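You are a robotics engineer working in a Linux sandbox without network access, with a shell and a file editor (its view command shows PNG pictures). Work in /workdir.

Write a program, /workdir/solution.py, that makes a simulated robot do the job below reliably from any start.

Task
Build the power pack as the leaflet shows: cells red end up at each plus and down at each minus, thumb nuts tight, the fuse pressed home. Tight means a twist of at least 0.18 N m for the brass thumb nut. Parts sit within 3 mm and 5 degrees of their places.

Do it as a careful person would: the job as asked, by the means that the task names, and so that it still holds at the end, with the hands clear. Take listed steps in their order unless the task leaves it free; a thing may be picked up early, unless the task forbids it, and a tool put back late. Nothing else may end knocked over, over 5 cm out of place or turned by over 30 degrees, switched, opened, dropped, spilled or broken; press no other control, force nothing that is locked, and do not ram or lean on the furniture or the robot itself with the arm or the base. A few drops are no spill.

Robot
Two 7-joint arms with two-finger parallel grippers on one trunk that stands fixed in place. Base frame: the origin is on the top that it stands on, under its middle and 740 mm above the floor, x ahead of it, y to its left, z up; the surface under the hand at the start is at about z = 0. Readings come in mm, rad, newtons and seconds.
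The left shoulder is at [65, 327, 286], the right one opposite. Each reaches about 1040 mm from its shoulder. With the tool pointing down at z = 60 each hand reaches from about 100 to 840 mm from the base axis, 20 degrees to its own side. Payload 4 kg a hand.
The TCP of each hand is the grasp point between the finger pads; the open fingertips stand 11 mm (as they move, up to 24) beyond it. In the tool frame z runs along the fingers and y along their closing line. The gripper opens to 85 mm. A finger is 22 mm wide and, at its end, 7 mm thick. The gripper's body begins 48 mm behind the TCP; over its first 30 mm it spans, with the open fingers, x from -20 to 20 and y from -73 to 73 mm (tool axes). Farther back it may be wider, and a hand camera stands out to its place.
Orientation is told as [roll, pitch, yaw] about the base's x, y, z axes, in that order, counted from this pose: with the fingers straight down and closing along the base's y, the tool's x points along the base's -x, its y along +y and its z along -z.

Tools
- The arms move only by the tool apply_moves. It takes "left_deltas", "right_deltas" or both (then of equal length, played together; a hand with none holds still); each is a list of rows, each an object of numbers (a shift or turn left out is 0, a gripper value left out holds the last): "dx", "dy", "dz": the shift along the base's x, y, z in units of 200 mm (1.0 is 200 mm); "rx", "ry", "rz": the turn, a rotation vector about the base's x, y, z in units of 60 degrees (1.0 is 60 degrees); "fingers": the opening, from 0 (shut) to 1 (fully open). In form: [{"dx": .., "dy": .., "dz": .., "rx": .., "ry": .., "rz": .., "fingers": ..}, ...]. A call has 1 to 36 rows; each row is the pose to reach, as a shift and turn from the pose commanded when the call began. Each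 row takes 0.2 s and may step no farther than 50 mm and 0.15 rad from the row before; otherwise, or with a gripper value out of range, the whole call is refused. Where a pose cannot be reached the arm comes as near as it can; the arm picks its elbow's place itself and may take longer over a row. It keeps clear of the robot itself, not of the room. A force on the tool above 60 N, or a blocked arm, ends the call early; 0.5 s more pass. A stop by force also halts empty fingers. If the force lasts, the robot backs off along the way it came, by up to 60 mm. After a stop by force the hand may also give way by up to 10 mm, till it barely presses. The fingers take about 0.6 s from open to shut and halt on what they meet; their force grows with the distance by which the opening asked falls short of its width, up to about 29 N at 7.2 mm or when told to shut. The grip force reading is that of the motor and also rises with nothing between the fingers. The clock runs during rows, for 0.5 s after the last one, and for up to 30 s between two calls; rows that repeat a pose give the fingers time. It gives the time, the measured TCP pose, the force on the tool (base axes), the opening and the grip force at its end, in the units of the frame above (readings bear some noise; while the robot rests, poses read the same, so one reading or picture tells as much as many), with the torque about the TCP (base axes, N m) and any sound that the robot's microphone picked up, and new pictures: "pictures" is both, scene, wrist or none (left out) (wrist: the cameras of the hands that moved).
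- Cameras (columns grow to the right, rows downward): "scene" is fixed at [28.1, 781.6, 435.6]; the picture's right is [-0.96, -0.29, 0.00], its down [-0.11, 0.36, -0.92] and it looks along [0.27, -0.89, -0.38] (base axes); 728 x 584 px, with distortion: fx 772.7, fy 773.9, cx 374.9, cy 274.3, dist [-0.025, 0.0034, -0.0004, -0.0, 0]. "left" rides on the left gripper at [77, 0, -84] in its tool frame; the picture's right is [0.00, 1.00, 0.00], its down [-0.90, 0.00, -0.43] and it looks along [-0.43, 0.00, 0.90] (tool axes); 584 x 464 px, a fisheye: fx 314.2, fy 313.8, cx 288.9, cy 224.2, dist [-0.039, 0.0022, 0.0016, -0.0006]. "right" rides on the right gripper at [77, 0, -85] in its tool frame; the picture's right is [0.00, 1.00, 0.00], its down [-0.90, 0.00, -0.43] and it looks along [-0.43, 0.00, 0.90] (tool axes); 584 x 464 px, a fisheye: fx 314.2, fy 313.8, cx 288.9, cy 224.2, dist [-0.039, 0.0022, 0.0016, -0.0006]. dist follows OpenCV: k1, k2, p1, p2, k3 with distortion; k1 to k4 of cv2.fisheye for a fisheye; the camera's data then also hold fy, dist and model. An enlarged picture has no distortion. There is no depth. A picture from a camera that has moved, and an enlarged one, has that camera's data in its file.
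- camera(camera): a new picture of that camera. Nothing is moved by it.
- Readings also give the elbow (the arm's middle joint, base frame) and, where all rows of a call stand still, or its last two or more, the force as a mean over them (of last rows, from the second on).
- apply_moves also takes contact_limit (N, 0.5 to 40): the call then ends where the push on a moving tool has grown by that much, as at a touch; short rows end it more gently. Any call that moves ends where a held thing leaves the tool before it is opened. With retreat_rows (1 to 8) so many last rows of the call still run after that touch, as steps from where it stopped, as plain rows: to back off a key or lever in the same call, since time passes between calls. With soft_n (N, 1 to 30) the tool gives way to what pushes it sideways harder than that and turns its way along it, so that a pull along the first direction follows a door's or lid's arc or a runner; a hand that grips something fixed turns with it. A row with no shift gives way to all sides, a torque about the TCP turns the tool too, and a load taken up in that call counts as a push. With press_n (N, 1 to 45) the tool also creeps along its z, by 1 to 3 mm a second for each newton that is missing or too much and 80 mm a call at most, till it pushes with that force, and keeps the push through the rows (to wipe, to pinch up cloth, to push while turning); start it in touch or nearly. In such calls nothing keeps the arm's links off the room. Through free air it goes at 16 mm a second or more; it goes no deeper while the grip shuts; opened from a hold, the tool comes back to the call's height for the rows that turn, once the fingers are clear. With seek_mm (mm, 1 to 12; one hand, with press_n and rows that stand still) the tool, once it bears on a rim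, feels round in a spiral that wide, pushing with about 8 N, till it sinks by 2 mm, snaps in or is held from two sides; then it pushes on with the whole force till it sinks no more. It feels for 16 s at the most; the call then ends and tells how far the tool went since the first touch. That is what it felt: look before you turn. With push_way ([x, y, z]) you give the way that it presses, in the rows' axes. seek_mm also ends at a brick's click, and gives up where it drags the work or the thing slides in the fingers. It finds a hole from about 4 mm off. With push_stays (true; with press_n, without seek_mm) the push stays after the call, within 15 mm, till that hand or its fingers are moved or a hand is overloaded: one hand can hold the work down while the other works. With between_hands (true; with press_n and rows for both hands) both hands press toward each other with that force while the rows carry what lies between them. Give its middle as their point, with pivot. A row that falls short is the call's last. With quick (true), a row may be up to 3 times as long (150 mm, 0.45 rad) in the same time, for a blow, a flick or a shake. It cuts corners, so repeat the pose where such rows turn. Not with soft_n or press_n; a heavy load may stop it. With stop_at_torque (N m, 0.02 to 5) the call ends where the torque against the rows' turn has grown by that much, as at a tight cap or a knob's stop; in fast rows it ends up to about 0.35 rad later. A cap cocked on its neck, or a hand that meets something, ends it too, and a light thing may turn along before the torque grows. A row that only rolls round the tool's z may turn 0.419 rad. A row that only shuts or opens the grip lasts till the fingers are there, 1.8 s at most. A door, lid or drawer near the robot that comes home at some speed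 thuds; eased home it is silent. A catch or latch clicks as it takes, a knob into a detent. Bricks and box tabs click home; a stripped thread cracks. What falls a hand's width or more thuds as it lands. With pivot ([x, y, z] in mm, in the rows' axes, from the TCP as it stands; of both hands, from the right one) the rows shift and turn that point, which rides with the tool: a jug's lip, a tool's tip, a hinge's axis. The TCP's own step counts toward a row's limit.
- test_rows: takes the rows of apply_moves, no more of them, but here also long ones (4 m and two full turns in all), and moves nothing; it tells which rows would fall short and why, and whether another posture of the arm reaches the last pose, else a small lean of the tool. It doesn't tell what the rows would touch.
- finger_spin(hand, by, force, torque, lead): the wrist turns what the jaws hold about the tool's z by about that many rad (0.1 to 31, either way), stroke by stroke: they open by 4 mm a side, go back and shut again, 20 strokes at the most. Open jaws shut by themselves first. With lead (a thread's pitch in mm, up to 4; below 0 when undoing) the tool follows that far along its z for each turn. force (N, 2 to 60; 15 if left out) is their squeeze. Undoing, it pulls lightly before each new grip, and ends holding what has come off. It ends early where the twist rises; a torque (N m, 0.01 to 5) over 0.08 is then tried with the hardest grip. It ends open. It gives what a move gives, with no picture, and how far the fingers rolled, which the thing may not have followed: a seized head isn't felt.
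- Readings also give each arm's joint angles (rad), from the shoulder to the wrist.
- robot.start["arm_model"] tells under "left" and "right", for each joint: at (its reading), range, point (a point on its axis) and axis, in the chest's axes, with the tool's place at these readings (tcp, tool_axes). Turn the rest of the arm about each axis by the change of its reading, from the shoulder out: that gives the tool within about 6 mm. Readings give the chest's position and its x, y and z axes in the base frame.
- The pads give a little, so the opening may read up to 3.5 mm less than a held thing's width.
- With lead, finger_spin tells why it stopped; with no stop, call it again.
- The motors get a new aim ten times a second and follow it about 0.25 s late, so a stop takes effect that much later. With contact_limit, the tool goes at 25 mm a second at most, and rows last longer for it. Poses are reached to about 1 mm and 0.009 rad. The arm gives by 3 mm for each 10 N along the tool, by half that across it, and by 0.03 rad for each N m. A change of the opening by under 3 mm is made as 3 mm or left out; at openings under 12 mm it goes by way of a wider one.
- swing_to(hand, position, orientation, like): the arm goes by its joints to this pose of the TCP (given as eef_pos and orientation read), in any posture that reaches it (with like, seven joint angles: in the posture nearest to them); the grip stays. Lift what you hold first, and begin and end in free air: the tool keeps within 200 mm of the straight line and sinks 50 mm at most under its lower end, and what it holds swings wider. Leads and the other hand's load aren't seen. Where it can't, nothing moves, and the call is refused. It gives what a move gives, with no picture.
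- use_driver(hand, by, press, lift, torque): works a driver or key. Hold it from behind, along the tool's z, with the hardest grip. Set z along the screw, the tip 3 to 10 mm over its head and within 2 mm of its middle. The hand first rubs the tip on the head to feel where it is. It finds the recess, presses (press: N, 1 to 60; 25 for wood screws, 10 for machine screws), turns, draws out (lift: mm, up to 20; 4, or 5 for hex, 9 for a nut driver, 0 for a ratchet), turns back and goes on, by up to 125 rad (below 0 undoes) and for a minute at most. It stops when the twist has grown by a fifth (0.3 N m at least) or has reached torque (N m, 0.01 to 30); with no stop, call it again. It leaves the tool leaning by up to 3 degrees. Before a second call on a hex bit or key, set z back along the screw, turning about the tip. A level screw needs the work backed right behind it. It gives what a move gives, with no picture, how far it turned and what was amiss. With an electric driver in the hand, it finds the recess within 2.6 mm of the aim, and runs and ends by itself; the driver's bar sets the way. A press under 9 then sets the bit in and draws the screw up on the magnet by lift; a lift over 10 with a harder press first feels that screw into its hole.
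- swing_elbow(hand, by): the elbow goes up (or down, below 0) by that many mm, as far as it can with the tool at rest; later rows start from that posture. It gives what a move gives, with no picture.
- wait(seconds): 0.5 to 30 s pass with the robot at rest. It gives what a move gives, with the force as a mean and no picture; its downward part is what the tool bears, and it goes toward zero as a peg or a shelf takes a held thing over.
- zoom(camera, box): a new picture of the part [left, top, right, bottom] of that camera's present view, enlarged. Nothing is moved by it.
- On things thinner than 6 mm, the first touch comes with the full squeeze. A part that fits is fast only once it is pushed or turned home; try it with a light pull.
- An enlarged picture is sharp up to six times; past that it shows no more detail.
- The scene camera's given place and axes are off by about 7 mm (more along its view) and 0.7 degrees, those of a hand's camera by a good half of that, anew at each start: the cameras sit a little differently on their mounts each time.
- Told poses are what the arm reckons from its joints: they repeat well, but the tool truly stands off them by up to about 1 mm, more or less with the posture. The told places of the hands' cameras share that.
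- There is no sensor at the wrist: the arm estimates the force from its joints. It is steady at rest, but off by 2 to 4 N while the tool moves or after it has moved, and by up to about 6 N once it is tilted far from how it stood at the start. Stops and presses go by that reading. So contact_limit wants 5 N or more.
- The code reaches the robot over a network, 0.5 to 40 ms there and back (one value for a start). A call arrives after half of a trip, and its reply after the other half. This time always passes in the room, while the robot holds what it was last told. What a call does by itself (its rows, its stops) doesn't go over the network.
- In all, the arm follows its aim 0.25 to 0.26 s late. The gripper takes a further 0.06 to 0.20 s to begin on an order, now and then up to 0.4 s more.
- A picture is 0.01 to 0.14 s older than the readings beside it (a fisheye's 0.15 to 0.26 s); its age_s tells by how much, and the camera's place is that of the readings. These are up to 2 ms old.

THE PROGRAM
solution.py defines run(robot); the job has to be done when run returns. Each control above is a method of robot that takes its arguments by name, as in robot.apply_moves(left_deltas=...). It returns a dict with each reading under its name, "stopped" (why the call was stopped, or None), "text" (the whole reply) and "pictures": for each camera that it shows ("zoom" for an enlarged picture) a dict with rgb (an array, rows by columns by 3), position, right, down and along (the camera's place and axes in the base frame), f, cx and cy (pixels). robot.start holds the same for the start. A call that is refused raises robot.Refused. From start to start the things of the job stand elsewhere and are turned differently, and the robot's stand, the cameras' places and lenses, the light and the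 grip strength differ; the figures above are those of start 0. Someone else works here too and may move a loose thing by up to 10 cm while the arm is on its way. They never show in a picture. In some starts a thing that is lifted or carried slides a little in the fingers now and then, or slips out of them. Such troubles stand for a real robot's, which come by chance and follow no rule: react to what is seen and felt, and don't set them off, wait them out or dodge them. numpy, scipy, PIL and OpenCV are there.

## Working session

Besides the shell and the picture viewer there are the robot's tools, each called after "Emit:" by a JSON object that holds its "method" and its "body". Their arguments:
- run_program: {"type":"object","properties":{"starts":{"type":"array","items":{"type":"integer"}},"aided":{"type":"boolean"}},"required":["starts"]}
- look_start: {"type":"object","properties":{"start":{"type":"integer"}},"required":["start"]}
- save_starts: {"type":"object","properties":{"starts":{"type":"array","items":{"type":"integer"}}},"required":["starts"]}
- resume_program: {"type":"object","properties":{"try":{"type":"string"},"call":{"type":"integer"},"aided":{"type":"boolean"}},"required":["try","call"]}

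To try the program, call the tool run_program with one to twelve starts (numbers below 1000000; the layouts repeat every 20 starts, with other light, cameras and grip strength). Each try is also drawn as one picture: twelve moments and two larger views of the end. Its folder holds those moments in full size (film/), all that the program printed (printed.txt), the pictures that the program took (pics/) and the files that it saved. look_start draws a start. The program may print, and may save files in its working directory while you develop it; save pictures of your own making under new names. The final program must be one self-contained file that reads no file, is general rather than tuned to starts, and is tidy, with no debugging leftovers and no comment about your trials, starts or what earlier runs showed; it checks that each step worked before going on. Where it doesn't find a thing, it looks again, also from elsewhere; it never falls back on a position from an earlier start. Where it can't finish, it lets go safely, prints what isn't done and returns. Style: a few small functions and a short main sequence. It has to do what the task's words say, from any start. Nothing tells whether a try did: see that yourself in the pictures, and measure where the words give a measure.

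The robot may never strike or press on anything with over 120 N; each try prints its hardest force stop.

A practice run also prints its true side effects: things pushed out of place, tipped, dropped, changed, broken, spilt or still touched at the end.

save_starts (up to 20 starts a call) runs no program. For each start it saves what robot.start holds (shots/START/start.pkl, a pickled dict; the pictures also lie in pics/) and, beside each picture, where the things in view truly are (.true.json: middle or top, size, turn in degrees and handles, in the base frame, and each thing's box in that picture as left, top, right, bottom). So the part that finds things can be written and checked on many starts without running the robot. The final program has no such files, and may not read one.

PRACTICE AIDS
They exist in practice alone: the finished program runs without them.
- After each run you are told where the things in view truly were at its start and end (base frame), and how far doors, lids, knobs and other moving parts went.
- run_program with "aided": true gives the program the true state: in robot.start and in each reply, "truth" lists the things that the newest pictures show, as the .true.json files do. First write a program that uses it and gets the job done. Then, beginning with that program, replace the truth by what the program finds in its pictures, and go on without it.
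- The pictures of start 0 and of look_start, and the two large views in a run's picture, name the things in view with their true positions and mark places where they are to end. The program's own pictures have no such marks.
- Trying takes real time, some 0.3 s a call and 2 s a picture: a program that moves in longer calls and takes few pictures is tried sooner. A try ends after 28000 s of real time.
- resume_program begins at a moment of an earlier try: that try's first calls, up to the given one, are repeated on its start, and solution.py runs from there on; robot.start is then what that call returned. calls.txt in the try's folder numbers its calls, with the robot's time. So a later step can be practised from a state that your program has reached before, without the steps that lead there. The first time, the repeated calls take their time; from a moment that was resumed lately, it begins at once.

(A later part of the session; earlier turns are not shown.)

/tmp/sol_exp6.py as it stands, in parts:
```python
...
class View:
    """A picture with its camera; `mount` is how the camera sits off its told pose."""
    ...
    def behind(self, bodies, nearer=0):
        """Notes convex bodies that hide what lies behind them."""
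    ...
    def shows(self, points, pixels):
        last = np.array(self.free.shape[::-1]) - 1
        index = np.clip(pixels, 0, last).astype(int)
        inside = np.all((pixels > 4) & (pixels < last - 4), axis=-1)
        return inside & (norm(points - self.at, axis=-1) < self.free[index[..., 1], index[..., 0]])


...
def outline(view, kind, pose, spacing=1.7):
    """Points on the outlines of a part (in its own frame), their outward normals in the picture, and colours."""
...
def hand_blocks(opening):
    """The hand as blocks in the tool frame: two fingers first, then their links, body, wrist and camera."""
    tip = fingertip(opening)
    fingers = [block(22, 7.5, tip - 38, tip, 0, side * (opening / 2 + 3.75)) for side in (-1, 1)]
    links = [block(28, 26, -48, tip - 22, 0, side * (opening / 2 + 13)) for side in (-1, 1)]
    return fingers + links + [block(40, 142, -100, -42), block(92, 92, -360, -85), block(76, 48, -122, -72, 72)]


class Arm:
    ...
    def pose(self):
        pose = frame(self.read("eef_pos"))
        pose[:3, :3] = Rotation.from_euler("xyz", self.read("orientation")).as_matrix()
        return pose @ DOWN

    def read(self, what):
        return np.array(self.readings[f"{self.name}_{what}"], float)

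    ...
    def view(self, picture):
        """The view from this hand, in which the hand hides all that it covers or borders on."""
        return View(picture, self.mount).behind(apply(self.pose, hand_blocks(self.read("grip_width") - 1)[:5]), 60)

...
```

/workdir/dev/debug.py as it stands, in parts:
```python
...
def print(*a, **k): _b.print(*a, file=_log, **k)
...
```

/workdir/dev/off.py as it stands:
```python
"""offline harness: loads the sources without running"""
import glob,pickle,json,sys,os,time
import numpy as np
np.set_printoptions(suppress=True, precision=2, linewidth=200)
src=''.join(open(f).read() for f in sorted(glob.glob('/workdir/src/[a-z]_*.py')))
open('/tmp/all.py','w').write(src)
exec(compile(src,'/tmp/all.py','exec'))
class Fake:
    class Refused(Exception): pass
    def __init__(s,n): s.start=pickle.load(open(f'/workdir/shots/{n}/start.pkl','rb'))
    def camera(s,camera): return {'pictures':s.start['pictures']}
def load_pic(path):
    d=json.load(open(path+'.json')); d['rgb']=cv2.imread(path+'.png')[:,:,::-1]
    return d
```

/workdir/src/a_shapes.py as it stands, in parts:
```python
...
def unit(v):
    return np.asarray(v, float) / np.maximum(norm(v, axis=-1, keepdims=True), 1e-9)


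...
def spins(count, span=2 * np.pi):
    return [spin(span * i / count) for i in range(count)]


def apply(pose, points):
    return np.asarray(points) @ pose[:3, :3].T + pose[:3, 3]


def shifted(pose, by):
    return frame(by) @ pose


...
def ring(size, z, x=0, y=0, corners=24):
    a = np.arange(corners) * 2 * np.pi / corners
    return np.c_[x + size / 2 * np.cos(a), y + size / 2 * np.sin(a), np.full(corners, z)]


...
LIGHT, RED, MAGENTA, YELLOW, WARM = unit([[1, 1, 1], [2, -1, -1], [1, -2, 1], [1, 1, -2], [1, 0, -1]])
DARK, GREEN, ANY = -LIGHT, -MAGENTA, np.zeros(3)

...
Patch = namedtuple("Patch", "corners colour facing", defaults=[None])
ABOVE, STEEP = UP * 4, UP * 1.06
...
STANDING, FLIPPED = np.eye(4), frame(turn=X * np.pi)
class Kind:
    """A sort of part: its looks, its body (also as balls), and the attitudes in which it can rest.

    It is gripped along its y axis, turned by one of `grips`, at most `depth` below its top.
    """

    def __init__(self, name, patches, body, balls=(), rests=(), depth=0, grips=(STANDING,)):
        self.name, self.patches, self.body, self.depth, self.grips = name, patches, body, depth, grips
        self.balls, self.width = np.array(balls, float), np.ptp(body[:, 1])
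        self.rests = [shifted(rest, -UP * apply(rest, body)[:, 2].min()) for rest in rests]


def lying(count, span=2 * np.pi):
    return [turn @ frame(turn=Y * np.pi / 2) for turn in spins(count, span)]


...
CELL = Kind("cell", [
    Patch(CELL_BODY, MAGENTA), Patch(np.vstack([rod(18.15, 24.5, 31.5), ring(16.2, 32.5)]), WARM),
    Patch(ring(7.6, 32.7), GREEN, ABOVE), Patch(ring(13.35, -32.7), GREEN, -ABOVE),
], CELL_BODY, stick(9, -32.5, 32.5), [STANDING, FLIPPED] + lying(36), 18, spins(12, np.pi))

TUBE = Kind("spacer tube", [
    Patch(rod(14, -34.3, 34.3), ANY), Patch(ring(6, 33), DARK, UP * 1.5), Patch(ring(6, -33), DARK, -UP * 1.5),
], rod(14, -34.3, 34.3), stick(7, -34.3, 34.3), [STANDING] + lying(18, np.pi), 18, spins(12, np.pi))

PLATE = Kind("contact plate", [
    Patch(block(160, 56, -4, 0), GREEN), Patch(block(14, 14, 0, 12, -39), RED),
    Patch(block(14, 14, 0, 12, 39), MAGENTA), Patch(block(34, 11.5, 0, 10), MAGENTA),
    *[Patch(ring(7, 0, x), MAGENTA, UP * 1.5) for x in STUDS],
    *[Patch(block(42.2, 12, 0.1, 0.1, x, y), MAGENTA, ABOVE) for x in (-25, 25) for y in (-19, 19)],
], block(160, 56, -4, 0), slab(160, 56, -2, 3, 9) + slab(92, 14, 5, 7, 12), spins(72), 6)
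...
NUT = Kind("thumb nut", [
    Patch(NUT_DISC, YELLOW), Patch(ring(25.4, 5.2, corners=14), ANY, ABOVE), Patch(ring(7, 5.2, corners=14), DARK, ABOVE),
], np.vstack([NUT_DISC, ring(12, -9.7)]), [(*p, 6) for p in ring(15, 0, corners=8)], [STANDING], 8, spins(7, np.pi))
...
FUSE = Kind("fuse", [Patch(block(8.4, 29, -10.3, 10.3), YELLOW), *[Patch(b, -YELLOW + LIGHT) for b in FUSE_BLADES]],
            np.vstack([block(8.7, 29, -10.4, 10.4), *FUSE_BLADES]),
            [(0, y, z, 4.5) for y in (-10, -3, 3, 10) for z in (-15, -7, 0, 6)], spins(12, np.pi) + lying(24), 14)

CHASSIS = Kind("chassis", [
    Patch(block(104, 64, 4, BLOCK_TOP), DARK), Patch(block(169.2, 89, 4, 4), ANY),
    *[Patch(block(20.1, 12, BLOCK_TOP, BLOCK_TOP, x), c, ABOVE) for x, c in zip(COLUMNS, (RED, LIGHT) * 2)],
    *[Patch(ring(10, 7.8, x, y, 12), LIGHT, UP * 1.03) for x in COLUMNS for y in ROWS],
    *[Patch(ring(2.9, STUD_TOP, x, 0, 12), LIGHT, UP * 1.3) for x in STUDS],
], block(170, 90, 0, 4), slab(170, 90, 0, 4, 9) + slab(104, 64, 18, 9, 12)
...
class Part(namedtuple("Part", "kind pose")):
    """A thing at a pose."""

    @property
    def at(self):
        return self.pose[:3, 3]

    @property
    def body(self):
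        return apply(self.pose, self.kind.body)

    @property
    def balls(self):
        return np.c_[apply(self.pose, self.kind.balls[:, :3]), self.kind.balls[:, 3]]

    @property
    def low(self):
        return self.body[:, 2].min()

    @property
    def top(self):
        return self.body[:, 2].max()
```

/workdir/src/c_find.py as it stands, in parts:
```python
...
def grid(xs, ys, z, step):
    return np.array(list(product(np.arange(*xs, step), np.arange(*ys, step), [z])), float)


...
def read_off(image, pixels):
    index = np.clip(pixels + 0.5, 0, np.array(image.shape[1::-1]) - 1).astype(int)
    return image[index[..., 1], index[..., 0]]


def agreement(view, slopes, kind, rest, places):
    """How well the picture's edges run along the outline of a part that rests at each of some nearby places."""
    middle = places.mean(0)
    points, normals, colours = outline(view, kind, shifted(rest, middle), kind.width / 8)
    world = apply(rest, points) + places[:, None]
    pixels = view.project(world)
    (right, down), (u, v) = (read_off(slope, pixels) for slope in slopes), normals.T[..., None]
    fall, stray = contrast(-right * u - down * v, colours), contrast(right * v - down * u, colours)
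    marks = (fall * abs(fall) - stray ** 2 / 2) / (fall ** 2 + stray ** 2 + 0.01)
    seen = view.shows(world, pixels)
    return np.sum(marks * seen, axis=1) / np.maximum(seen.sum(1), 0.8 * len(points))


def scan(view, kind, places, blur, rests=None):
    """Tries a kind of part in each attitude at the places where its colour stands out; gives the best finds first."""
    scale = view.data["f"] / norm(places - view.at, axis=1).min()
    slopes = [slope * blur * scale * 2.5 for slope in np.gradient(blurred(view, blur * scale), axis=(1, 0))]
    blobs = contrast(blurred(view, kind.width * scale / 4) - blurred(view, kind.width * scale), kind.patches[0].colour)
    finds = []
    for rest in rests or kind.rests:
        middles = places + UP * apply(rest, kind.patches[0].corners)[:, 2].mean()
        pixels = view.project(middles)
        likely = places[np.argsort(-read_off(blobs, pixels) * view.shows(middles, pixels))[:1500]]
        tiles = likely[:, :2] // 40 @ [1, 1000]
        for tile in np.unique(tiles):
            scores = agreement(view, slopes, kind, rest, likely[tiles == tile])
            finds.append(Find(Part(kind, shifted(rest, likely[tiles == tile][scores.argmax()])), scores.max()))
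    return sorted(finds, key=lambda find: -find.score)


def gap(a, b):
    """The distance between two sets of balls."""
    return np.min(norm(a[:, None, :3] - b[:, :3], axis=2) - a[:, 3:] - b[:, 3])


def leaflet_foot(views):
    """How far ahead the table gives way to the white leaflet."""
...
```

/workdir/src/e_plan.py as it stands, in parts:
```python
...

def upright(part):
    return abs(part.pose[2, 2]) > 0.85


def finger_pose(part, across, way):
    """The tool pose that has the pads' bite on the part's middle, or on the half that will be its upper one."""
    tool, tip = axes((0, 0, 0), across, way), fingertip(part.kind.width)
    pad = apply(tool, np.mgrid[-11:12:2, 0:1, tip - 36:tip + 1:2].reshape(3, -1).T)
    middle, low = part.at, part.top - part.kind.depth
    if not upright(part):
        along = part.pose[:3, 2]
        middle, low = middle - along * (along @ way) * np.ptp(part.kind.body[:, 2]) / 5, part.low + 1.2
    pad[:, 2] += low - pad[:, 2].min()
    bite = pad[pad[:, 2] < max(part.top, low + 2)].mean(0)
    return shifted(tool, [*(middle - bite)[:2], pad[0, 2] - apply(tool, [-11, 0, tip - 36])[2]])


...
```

```bash
cd /workdir; cat > dev/tscan.py <<'EOF'
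exec(open('/workdir/dev/off.py').read())
def load_view(path):
    d=pickle.load(open(path,'rb'))
    v=View(d['pic'],np.eye(4)).behind(apply(d['pose'],hand_blocks(d['width']-1)[:5]),60)
    return v,d['truth']
def truth_all(run):
    T={}
    for k in range(6):
        for t in pickle.load(open(f'{run}/view{k}.pkl','rb'))['truth']: T[(t['name'],tuple(t['centre']))]=t
    return list(T.values())
NAMES={CELL:'pack cell',TUBE:'spacer tube',PLATE:'contact plate',NUT:'brass thumb nut',FUSE:'yellow fuse',CHASSIS:'power pack chassis'}
COUNT={CHASSIS:1,PLATE:1,CELL:8,FUSE:1,TUBE:2,NUT:2}
if __name__=='__main__':
  for run in sorted(glob.glob('/workdir/runs/02[23]_start*'))[int(sys.argv[1]):int(sys.argv[2])]:
    T=truth_all(run); views=[load_view(f'{run}/view{k}.pkl')[0] for k in eval(sys.argv[3])]
    foot=leaflet_foot(views); t0=time.time()
    print(run[-7:],'foot',foot,[t['centre'][0]-105 for t in T if 'leaflet' in t['name']])
    taken=[]
    for kind,count in COUNT.items():
        z={CHASSIS:0,PLATE:20}.get(kind,8); finds=[]
        for v in views:
            places=grid((90,foot),(-560,460),z,3); places=places[norm((places-v.at)[:,:2],axis=1)<330]
            finds+=scan(v,kind,places,max(1.8,kind.width/20))
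        out=[]
        for f in sorted(finds,key=lambda f:-f.score):
            if len(out)>=count+1: break
            if all(gap(f.part.balls,p.balls)>-3 for p in taken+[o.part for o in out]): out.append(f)
        s=''
        for i,f in enumerate(out):
            c=[t for t in T if t['name']==NAMES[kind]]; t=min(c,key=lambda t:norm(np.array(t['centre'][:2])-f.part.at[:2]))
            d=norm(np.array(t['centre'][:2])-f.part.at[:2]); tilt=np.degrees(np.arccos(f.part.pose[2,2]))
            bad=d>12 or (abs(tilt-t['tilt'])>30)
            if kind in(CHASSIS,PLATE): bad|=abs((np.degrees(np.arctan2(f.part.pose[1,0],f.part.pose[0,0]))-t['yaw']+180)%360-180)>8
            s+=(f' | {f.score:.2f}@{f.part.at[:2].astype(int)}' if i==count else f' {f.score:.2f}({d:.0f})'+(f'BAD[{f.part.at[:2].astype(int)},t{tilt:.0f}]' if bad else ''))
        print('   ',kind.name[:7],s)
        taken+=[o.part for o in out[:count]]
    print('    time',round(time.time()-t0,1))
EOF
python3 dev/tscan.py 0 3 "[0,3,4]"
```

```text
start20 foot 504.0 []
    chassis  0.66(4) | 0.29@[423 202]
    contact  0.39(3) | 0.07@[453 319]
    cell  0.77(1) 0.75(2) 0.75(1) 0.66(3) 0.39(4)BAD[[405 325],t0] 0.37(2)BAD[[306 331],t0] 0.35(18)BAD[[366 274],t180] 0.34(31)BAD[[369 358],t180] | 0.31@[255 262]
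    fuse  0.78(4) | 0.60@[ 237 -248]
    spacer   0.90(2) 0.87(4) | 0.83@[ 405 -221]
    thumb n  0.88(2) 0.88(5) | 0.48@[ 339 -212]
    time 66.3
start21 foot 512.0 []
    chassis  0.57(2) | 0.32@[ 456 -326]
    contact  0.51(4) | 0.09@[ 237 -242]
    cell  0.86(6) 0.79(4) 0.78(6) 0.77(8) 0.44(5)BAD[[399 250],t0] 0.38(8)BAD[[297 250],t0] 0.38(27)BAD[[375 193],t180] 0.37(16)BAD[[471 160],t90] | 0.33@[297 178]
    fuse  0.82(5) | 0.37@[ 447 -287]
    spacer   0.87(3) 0.86(2) | 0.79@[183 286]
    thumb n  0.90(4) 0.88(2) | 0.57@[405 175]
    time 63.7
start22 foot 512.0 []
    chassis  0.59(3) | 0.33@[ 450 -338]
    contact  0.40(5) | 0.09@[ 231 -242]
    cell  0.77(7) 0.76(7) 0.76(2) 0.71(5) 0.42(8)BAD[[420 232],t0] 0.38(18)BAD[[381 244],t180] 0.36(18)BAD[[378 160],t180] 0.33(28)BAD[[438 157],t180] | 0.31@[312 163]
    fuse  0.74(10) | 0.37@[ 438 -302]
    spacer   0.91(3) 0.89(4) | 0.77@[ 432 -353]
    thumb n  0.89(6) 0.88(6) | 0.46@[ 339 -410]
    time 69.2
```

```bash
cd /workdir; python3 -m cProfile -s tottime dev/tscan.py 0 1 "[0]" | head -28 | cut -c1-150
```

```text
start20 foot 508.0 []
    chassis  0.19(276)BAD[[435 214],t0] | 0.16@[ 90 298]
    contact  0.07(215)BAD[[504 -26],t0] | 0.05@[333 406]
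    cell  0.75(2) 0.75(1) 0.66(3) 0.39(4)BAD[[405 325],t0] 0.37(2)BAD[[306 331],t0] 0.35(18)BAD[[366 274],t180] 0.31(1)BAD[[255 262],t0] 0.31(2)BAD[[3
    fuse  0.29(641)BAD[[372 361],t90] | 0.26@[249 367]
    spacer   0.71(554)BAD[[195 367],t90] 0.50(335)BAD[[504 115],t90] | 0.48@[501  -5]
    thumb n  0.21(494)BAD[[249 364],t0] 0.17(450)BAD[[303 310],t0] | 0.15@[237 253]
    time 29.3
         8652712 function calls (8589124 primitive calls) in 29.892 seconds

   Ordered by: internal time

   ncalls  tottime  percall  cumtime  percall filename:lineno(function)
   390214    6.797    0.000    6.797    0.000 {method 'reduce' of 'numpy.ufunc' objects}
    16319    2.902    0.000    3.770    0.000 all.py:373(read_off)
     8040    2.840    0.000    9.099    0.001 all.py:243(outline)
   274055    2.379    0.000    6.824    0.000 _linalg.py:2623(norm)
     8040    2.025    0.000   26.519    0.003 all.py:378(agreement)
    55753    1.839    0.000    6.780    0.000 all.py:233(to_pixels)
     8279    1.128    0.000    3.447    0.000 all.py:226(shows)
    24599    1.089    0.000    1.089    0.000 _methods.py:98(_clip)
   145777    0.929    0.000    3.079    0.000 all.py:30(unit)
    55753    0.595    0.000    0.832    0.000 _polynomial_impl.py:711(polyval)
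94938/47469    0.538    0.000    0.778    0.000 numeric.py:1219(roll)
    55758    0.532    0.000    0.532    0.000 all.py:207(local)
       19    0.401    0.021    0.401    0.021 {GaussianBlur}
    16086    0.380    0.000    3.757    0.000 all.py:259(contrast)
        6    0.353    0.059   29.107    4.851 all.py:391(scan)
```

```bash
cd /workdir; python3 - <<'EOF'
p='src/c_find.py'; s=open(p).read()
s=s.replace('''        likely = places[np.argsort(-read_off(blobs, pixels) * view.shows(middles, pixels))[:1500]]
        tiles = likely[:, :2] // 40 @ [1, 1000]
''','''        standing_out = read_off(blobs, pixels) * view.shows(middles, pixels)
        likely = places[standing_out > max(0.06, standing_out.max() / 4)]
        tiles = likely[:, :2] // 50 @ [1, 1000]
''')
open(p,'w').write(s)
p='src/a_shapes.py'; s=open(p).read()
s=s.replace("Patch(ring(7.6, 32.7), GREEN, ABOVE), Patch(ring(13.35, -32.7), GREEN, -ABOVE),","Patch(ring(7.6, 32.7), STEEL, ABOVE), Patch(ring(13.35, -32.7), STEEL, -ABOVE),")
s=s.replace("DARK, GREEN, ANY = -LIGHT, -MAGENTA, np.zeros(3)","DARK, GREEN, STEEL, ANY = -LIGHT, -MAGENTA, unit(LIGHT - 1.5 * MAGENTA), np.zeros(3)")
s=s.replace("lying(36)","lying(24)").replace("lying(18, np.pi)","lying(12, np.pi)")
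open(p,'w').write(s)
p='dev/tscan.py'; s=open(p).read()
s=s.replace("z,3); places","z,max(2.5,kind.width/14)); places").replace("max(1.8,kind.width/20)","max(1.2,kind.width/24)")
s=s.replace("        print('   ',kind.name[:7],s)","        print('   ',kind.name[:7],s,f'{time.time()-t0:.0f}s')")
s=s.replace("    print('    time',round(time.time()-t0,1))\n","")
open(p,'w').write(s)
EOF
python3 dev/tscan.py 0 3 "[0,3,4]"
```

```text
start20 foot 504.0 []
    chassis  0.55(7) | 0.25@[ 115 -405] 18s
    contact  0.45(1) | 0.07@[ 398 -300] 24s
    cell  0.74(2) 0.72(1) 0.71(2) 0.69(2) 0.40(4) 0.39(0) 0.37(1) 0.35(2) | 0.25@[367 352] 26s
    fuse  0.85(2) | 0.42@[197  57] 28s
    spacer   0.91(1) 0.87(4) | 0.81@[ 405 -220] 30s
    thumb n  0.87(3) 0.86(4) | 0.26@[372 360] 30s
start21 foot 512.0 []
    chassis  0.58(4) | 0.28@[ 456 -328] 15s
    contact  0.48(4) | 0.10@[ 450 -372] 21s
    cell  0.86(4) 0.78(6) 0.75(4) 0.71(7) 0.41(6) 0.38(7)BAD[[297 250],t0] 0.27(25)BAD[[185 255],t180] 0.24(6)BAD[[310 175],t0] | 0.20@[467 175] 23s
    fuse  0.80(6) | 0.35@[ 247 -217] 25s
    spacer   0.91(5) 0.90(5) | 0.72@[ 417 -335] 28s
    thumb n  0.93(5) 0.89(5) | 0.35@[485 165] 28s
start22 foot 512.0 []
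    chassis  0.55(3) | 0.29@[ 450 -334] 16s
    contact  0.43(5) | 0.05@[ 450 -256] 20s
    cell  0.74(7) 0.74(2) 0.73(2) 0.71(6) 0.40(8) 0.31(6) 0.25(6) 0.17(15)BAD[[415 152],t90] | 0.07@[382 165] 22s
    fuse  0.73(10) | 0.35@[ 185 -435] 24s
    spacer   0.88(4) 0.84(4) | 0.72@[ 432 -352] 27s
    thumb n  0.88(6) 0.87(4) | 0.22@[377 160] 27s
```

```bash
cd /workdir; python3 - <<'EOF'
p='src/a_shapes.py'; s=open(p).read()
s=s.replace('''    It is gripped along its y axis, turned by one of `grips`, at most `depth` below its top.
    """

    def __init__(self, name, patches, body, balls=(), rests=(), depth=0, grips=(STANDING,)):
        self.name, self.patches, self.body, self.depth, self.grips = name, patches, body, depth, grips
        self.balls, self.width = np.array(balls, float), np.ptp(body[:, 1])
''','''    It is gripped along its y axis, turned by one of `grips`, at most `depth` below its top.
    Where it stands, a holder may hide its foot up to the height `sunk`.
    """

    def __init__(self, name, patches, body, balls=(), rests=(), depth=0, grips=(STANDING,), sunk=-9):
        self.name, self.patches, self.body, self.depth, self.grips = name, patches, body, depth, grips
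        self.balls, self.width, self.sunk = np.array(balls, float), np.ptp(body[:, 1]), sunk
''')
s=s.replace("lying(24), 18, spins(12, np.pi))","lying(24), 18, spins(12, np.pi), 17)")
s=s.replace("lying(24), 14)","lying(24), 14, sunk=10)")
s=s.replace('''    @property
    def top(self):
        return self.body[:, 2].max()
''','''    @property
    def top(self):
        return self.body[:, 2].max()

    @property
    def upright(self):
        return abs(self.pose[2, 2]) > 0.85

    @property
    def floor(self):
        return self.low + self.kind.sunk if self.upright else -9
''')
open(p,'w').write(s)
p='src/e_plan.py'; s=open(p).read()
s=s.replace('''def upright(part):
    return abs(part.pose[2, 2]) > 0.85


''','').replace("if not upright(part):","if not part.upright:")
open(p,'w').write(s)
p='src/c_find.py'; s=open(p).read()
s=s.replace('''    middle = places.mean(0)
    points, normals, colours = outline(view, kind, shifted(rest, middle), kind.width / 8)
    world = apply(rest, points) + places[:, None]
''','''    part = Part(kind, shifted(rest, places.mean(0)))
    points, normals, colours = outline(view, kind, part.pose, kind.width / 8)
    above = apply(part.pose, points)[:, 2] > part.floor
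    world, normals, colours = apply(rest, points[above]) + places[:, None], normals[above], colours[above]
''').replace("0.8 * len(points)","0.8 * above.sum()")
open(p,'w').write(s)
EOF
sed -i 's/^    for kind,count in COUNT.items():/    for kind,count in [kc for kc in COUNT.items() if len(sys.argv)<5 or kc[0].name[:4] in sys.argv[4]]:/' dev/tscan.py
python3 dev/tscan.py 0 11 "[0,1]" cell
```

```text
start20 foot 504.0 []
    cell  0.86(4) 0.86(4) 0.82(5) 0.80(2) 0.67(4) 0.66(0) 0.64(4) 0.63(1) | 0.20@[205  15] 2s
start21 foot 520.0 []
    cell  0.89(6) 0.87(8) 0.87(7) 0.84(6) 0.69(6) 0.69(7) 0.67(6) 0.66(6) | 0.55@[447 167] 2s
start22 foot 516.0 []
    cell  0.86(6) 0.84(6) 0.83(6) 0.81(7) 0.68(8) 0.65(7) 0.61(7) 0.59(8) | 0.54@[365 160] 1s
start24 foot 508.0 []
    cell  0.84(4) 0.81(5) 0.80(5) 0.78(6) 0.63(4) 0.59(5) 0.59(6) 0.57(4) | 0.21@[222 270] 1s
start25 foot 516.0 []
    cell  0.85(7) 0.85(4) 0.82(1) 0.79(5) 0.65(4) 0.63(4) 0.63(2) 0.60(4) | 0.21@[480 140] 1s
start26 foot 464.0 [455.0]
    cell  0.86(6) 0.85(6) 0.84(6) 0.79(6) 0.69(5) 0.69(5) 0.67(5) 0.63(6) | 0.24@[202 300] 1s
start29 foot 512.0 [505.0]
    cell  0.87(2) 0.87(4) 0.84(2) 0.75(5) 0.67(5) 0.63(2) 0.61(5) 0.59(3) | 0.18@[270  -7] 1s
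start35 foot 504.0 []
    cell  0.90(2) 0.88(5) 0.84(7) 0.84(7) 0.74(7) 0.71(5) 0.68(7) 0.67(5) | 0.33@[310  80] 2s
start36 foot 456.0 [446.0]
    cell  0.84(3) 0.80(4) 0.80(3) 0.80(2) 0.62(2) 0.62(2) 0.58(2) 0.57(4) | 0.17@[187 292] 2s
start37 foot 508.0 []
    cell  0.87(3) 0.85(3) 0.82(3) 0.73(3) 0.62(3) 0.61(3) 0.61(5) 0.45(5) | 0.20@[220 105] 3s
start38 foot 464.0 [455.0]
    cell  0.85(3) 0.83(4) 0.82(4) 0.80(3) 0.67(5) 0.66(2) 0.64(3) 0.64(4) | 0.32@[445 252] 2s
```

```bash
cd /workdir; sed -i 's/gap(f.part.balls,p.balls)>-3/gap(f.part.balls,p.balls)>0/' dev/tscan.py; (python3 dev/tscan.py 3 7 "[0,2,4]" > /tmp/a.txt &  python3 dev/tscan.py 7 11 "[1,3,5]" > /tmp/b.txt; wait); cat /tmp/a.txt /tmp/b.txt | cut -c1-170
```

```text
start24 foot 516.0 []
    chassis  0.52(7) | 0.31@[ 437 -277] 21s
    contact  0.47(2) | 0.02@[ 178 -204] 28s
    cell  0.84(4) 0.81(5) 0.80(5) 0.76(4) 0.64(0) 0.62(2) 0.62(4) 0.60(5) | 0.24@[360 300] 31s
    fuse  0.87(3)BAD[[ 190 -212],t0] | 0.81@[217   5] 34s
    spacer   0.86(1) 0.84(0) | 0.58@[ 515 -120] 37s
    thumb n  0.87(4) 0.87(3) | 0.25@[365 250] 37s
start25 foot 524.0 []
    chassis  0.60(6) | 0.30@[ 456 -334] 21s
    contact  0.45(1) | 0.04@[ 218 -252] 28s
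    cell  0.85(7) 0.82(9) 0.82(4) 0.74(11) 0.64(8) 0.62(4) 0.60(4) 0.60(10) | 0.22@[247 252] 31s
    fuse  0.83(6) | 0.66@[ 195 -357] 33s
    spacer   0.94(2) 0.90(1) | 0.74@[ 195 -225] 37s
    thumb n  0.90(2) 0.81(3) | 0.24@[500 137] 37s
start26 foot 460.0 [455.0]
    chassis  0.60(6) | 0.31@[398 275] 21s
    contact  0.54(6) | 0.04@[ 182 -268] 28s
    cell  0.86(6) 0.85(6) 0.82(5) 0.78(3) 0.67(5) 0.66(11) 0.62(5) 0.59(3) | 0.35@[220 272] 31s
    fuse  0.90(3) | 0.59@[ 192 -335] 33s
    spacer   0.89(5) 0.88(5) | 0.72@[145 302] 36s
    thumb n  0.93(4) 0.82(3) | 0.28@[365 260] 36s
start29 foot 512.0 [505.0]
    chassis  0.58(5) | 0.28@[392 288] 21s
    contact  0.48(6) | 0.05@[ 194 -248] 29s
    cell  0.87(4) 0.81(4) 0.81(4) 0.75(5) 0.67(5) 0.65(3) 0.63(3) 0.61(5) | 0.29@[460 230] 32s
    fuse  0.76(2) | 0.58@[ 215 -217] 34s
    spacer   0.93(5) 0.91(6) | 0.70@[ 170 -190] 38s
    thumb n  0.93(4) 0.85(4) | 0.34@[412 222] 38s
start35 foot 504.0 []
    chassis  0.68(2) | 0.25@[417 211] 13s
    contact  0.46(2) 22s
    cell  0.90(2) 0.88(5) 0.84(2) 0.77(1) 0.69(2) 0.67(2) 0.51(1) 0.50(2) | 0.24@[495 267] 24s
    fuse  0.86(5) | 0.83@[355  65] 26s
    spacer   0.82(2) 0.78(4) | 0.63@[ 200 -130] 29s
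    thumb n  0.87(6) 0.86(3) | 0.27@[497 255] 30s
start36 foot 452.0 [446.0]
    chassis  0.59(2) | 0.23@[ 366 -193] 19s
    contact  0.46(7) | 0.03@[ 150 -272] 25s
    cell  0.84(3) 0.80(3) 0.77(2) 0.75(2) 0.62(2) 0.58(2) 0.56(2) 0.19(602)BAD[[ 390 -367],t90] | 0.17@[ 330 -250] 27s
    fuse  0.79(280)BAD[[135 -10],t0] | 0.75@[ 147 -280] 28s
    spacer   0.86(6) 0.74(3) | 0.66@[355 307] 31s
    thumb n  0.87(8) 0.84(5) | 0.39@[ 150 -277] 31s
start37 foot 508.0 []
    chassis  0.69(4) | 0.40@[ 437 -187] 15s
    contact  0.49(2) | 0.01@[ 250 -324] 22s
    cell  0.87(3) 0.85(3) 0.80(3) 0.73(3) 0.62(3) 0.61(3) 0.51(3) 0.43(7) | 0.16@[ 437 -305] 24s
    fuse  0.78(301)BAD[[210  55],t0] | 0.71@[ 220 -247] 27s
    spacer   0.82(8) 0.78(146)BAD[[ 180 -165],t90] | 0.72@[ 332 -270] 30s
    thumb n  0.94(1) 0.89(7) | 0.34@[ 217 -250] 30s
start38 foot 456.0 [455.0]
    chassis  0.65(3) | 0.28@[ 392 -199] 16s
    contact  0.48(12)BAD[[ 374 -212],t0] | 0.03@[ 166 -272] 22s
    cell  0.85(3) 0.80(3) 0.79(2) 0.76(4) 0.66(2) 0.64(3) 0.58(2) 0.26(15)BAD[[442 235],t90] | 0.02@[177 317] 24s
    fuse  0.81(9) | 0.59@[ 167 -277] 26s
    spacer   0.82(11) 0.82(11) | 0.64@[362 255] 29s
    thumb n  0.88(7) 0.73(6) | 0.17@[185 322] 29s
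```

```bash
cd /workdir; cat dev/exp1.py dev/exp2.py; grep -h "inserted\|seated" runs/009_start8/log.txt runs/016_start8/log.txt | head -30; grep -h "fit.*stud\|^tool\|^down" runs/017_start8/log.txt; grep -h "contact_limit" runs/009_start8/log.txt | head -4 | cut -c1-330
```

```text
def run(robot):
    b = Bench(robot)
    parts = _truth_parts(robot.start['truth'])
    b.chassis = [p for p in parts if p.kind is CHASSIS][0]; b.loose = [p for p in parts if p.kind is not CHASSIS]
    for arm in b.arms[::-1]: b.calibrate(arm)
    for up, cols in ((1, COLUMNS[::2]), (-1, COLUMNS[1::2])):
        for x, y in product(cols, ROWS):
            part = max((p for p in b.loose if p.kind is CELL and p.pose[2, 2] * up > .9), key=lambda p: p.at[0])
            print('CELL', x, y, part.at)
            b.install(part, frame((x, y, 7.8 + 32.5)) @ (np.eye(4) if up > 0 else FLIP), spins(12), 19.5)
    for x in STUDS:
        part = [p for p in b.loose if p.kind is TUBE][0]; print('TUBE')
        b.install(part, frame((x, 0, 4 + 34.3)), spins(12), STUD_TOP - 4)
    part = [p for p in b.loose if p.kind is PLATE][0]; print('PLATE')
    b.install(part, frame((0, 0, PLATE_TOP)), [np.eye(4)], STUD_TOP - PLATE_TOP + 4, 75)
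def run(robot):
    b = Bench(robot)
    arm = b.arms[1]
    def go(rows, tag):
        r = robot.apply_moves(right_deltas=rows); arm.readings.update(r)
        p = arm.pose
        print(tag, (p[:3,3]-p0[:3,3]).round(2), np.degrees(turn_between(p0, p)).round(2), arm.read('force'), arm.read('moment'))
    p0 = arm.pose
    for i in range(3): go([{'dz': 3/200}, {'dz': 0}], 'up3')
    for ax in 'xyz':
        for d in (3, -3, 20, -20):
            go([{'d'+ax: d/200}, {'dz': 0}], f'{ax}{d}')
    for ax in 'xyz':
        for d in (1, -1, 5, -5):
            go([{'r'+ax: d/60}, {'dz': 0}], f'r{ax}{d}')
    for d in [0.2]*6+[-0.2]*6:
        go([{'rx': d/60}], f'step rx {d}')
    for d in [0.2]*6+[-0.2]*6:
        go([{'rx': d/60, 'dz': 3/200}, {'rx': d/60}], f'detour rx {d}')
    for d in [0.3]*6+[-0.3]*6:
        go([{'dx': d/200, 'dz': 3/200}, {'dx': d/200}], f'detour dx {d}')
inserted [ 0.5 -0.2  0.3]
seated [[-0.01  0.    1.  ]
inserted [0.4 0.4 0.4]
seated [[-0.    0.    1.  ]
  fit7 studs s=0.50 at[368.03 -25.37   1.38] d[ 0.04 -1.49 -0.  ] turn[ 0. -0.  0.] z[ 0. -0.  1.]
tool [343.14  39.84 121.66] held [ 2.36  0.9  21.02]
down [ 0.06 -0.64 -6.56]
  #20 365.6 r apply n3 {'contact_limit': 7} p[ 334.  -314.9   82.5] o[   0.1   -9.4 -146.7] F[-1.3  0.9  1.2] M[-0.04 -0.18  0.15] w25.5/0.1
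  #29 377.9 r apply n12 {'contact_limit': 8} p[392.3 -86.2  78. ] o[ -0.4  -9.4 -68.8] F[-1.4  1.   5.9] M[-0.3   0.09  0.09] w13.9/27.5
```

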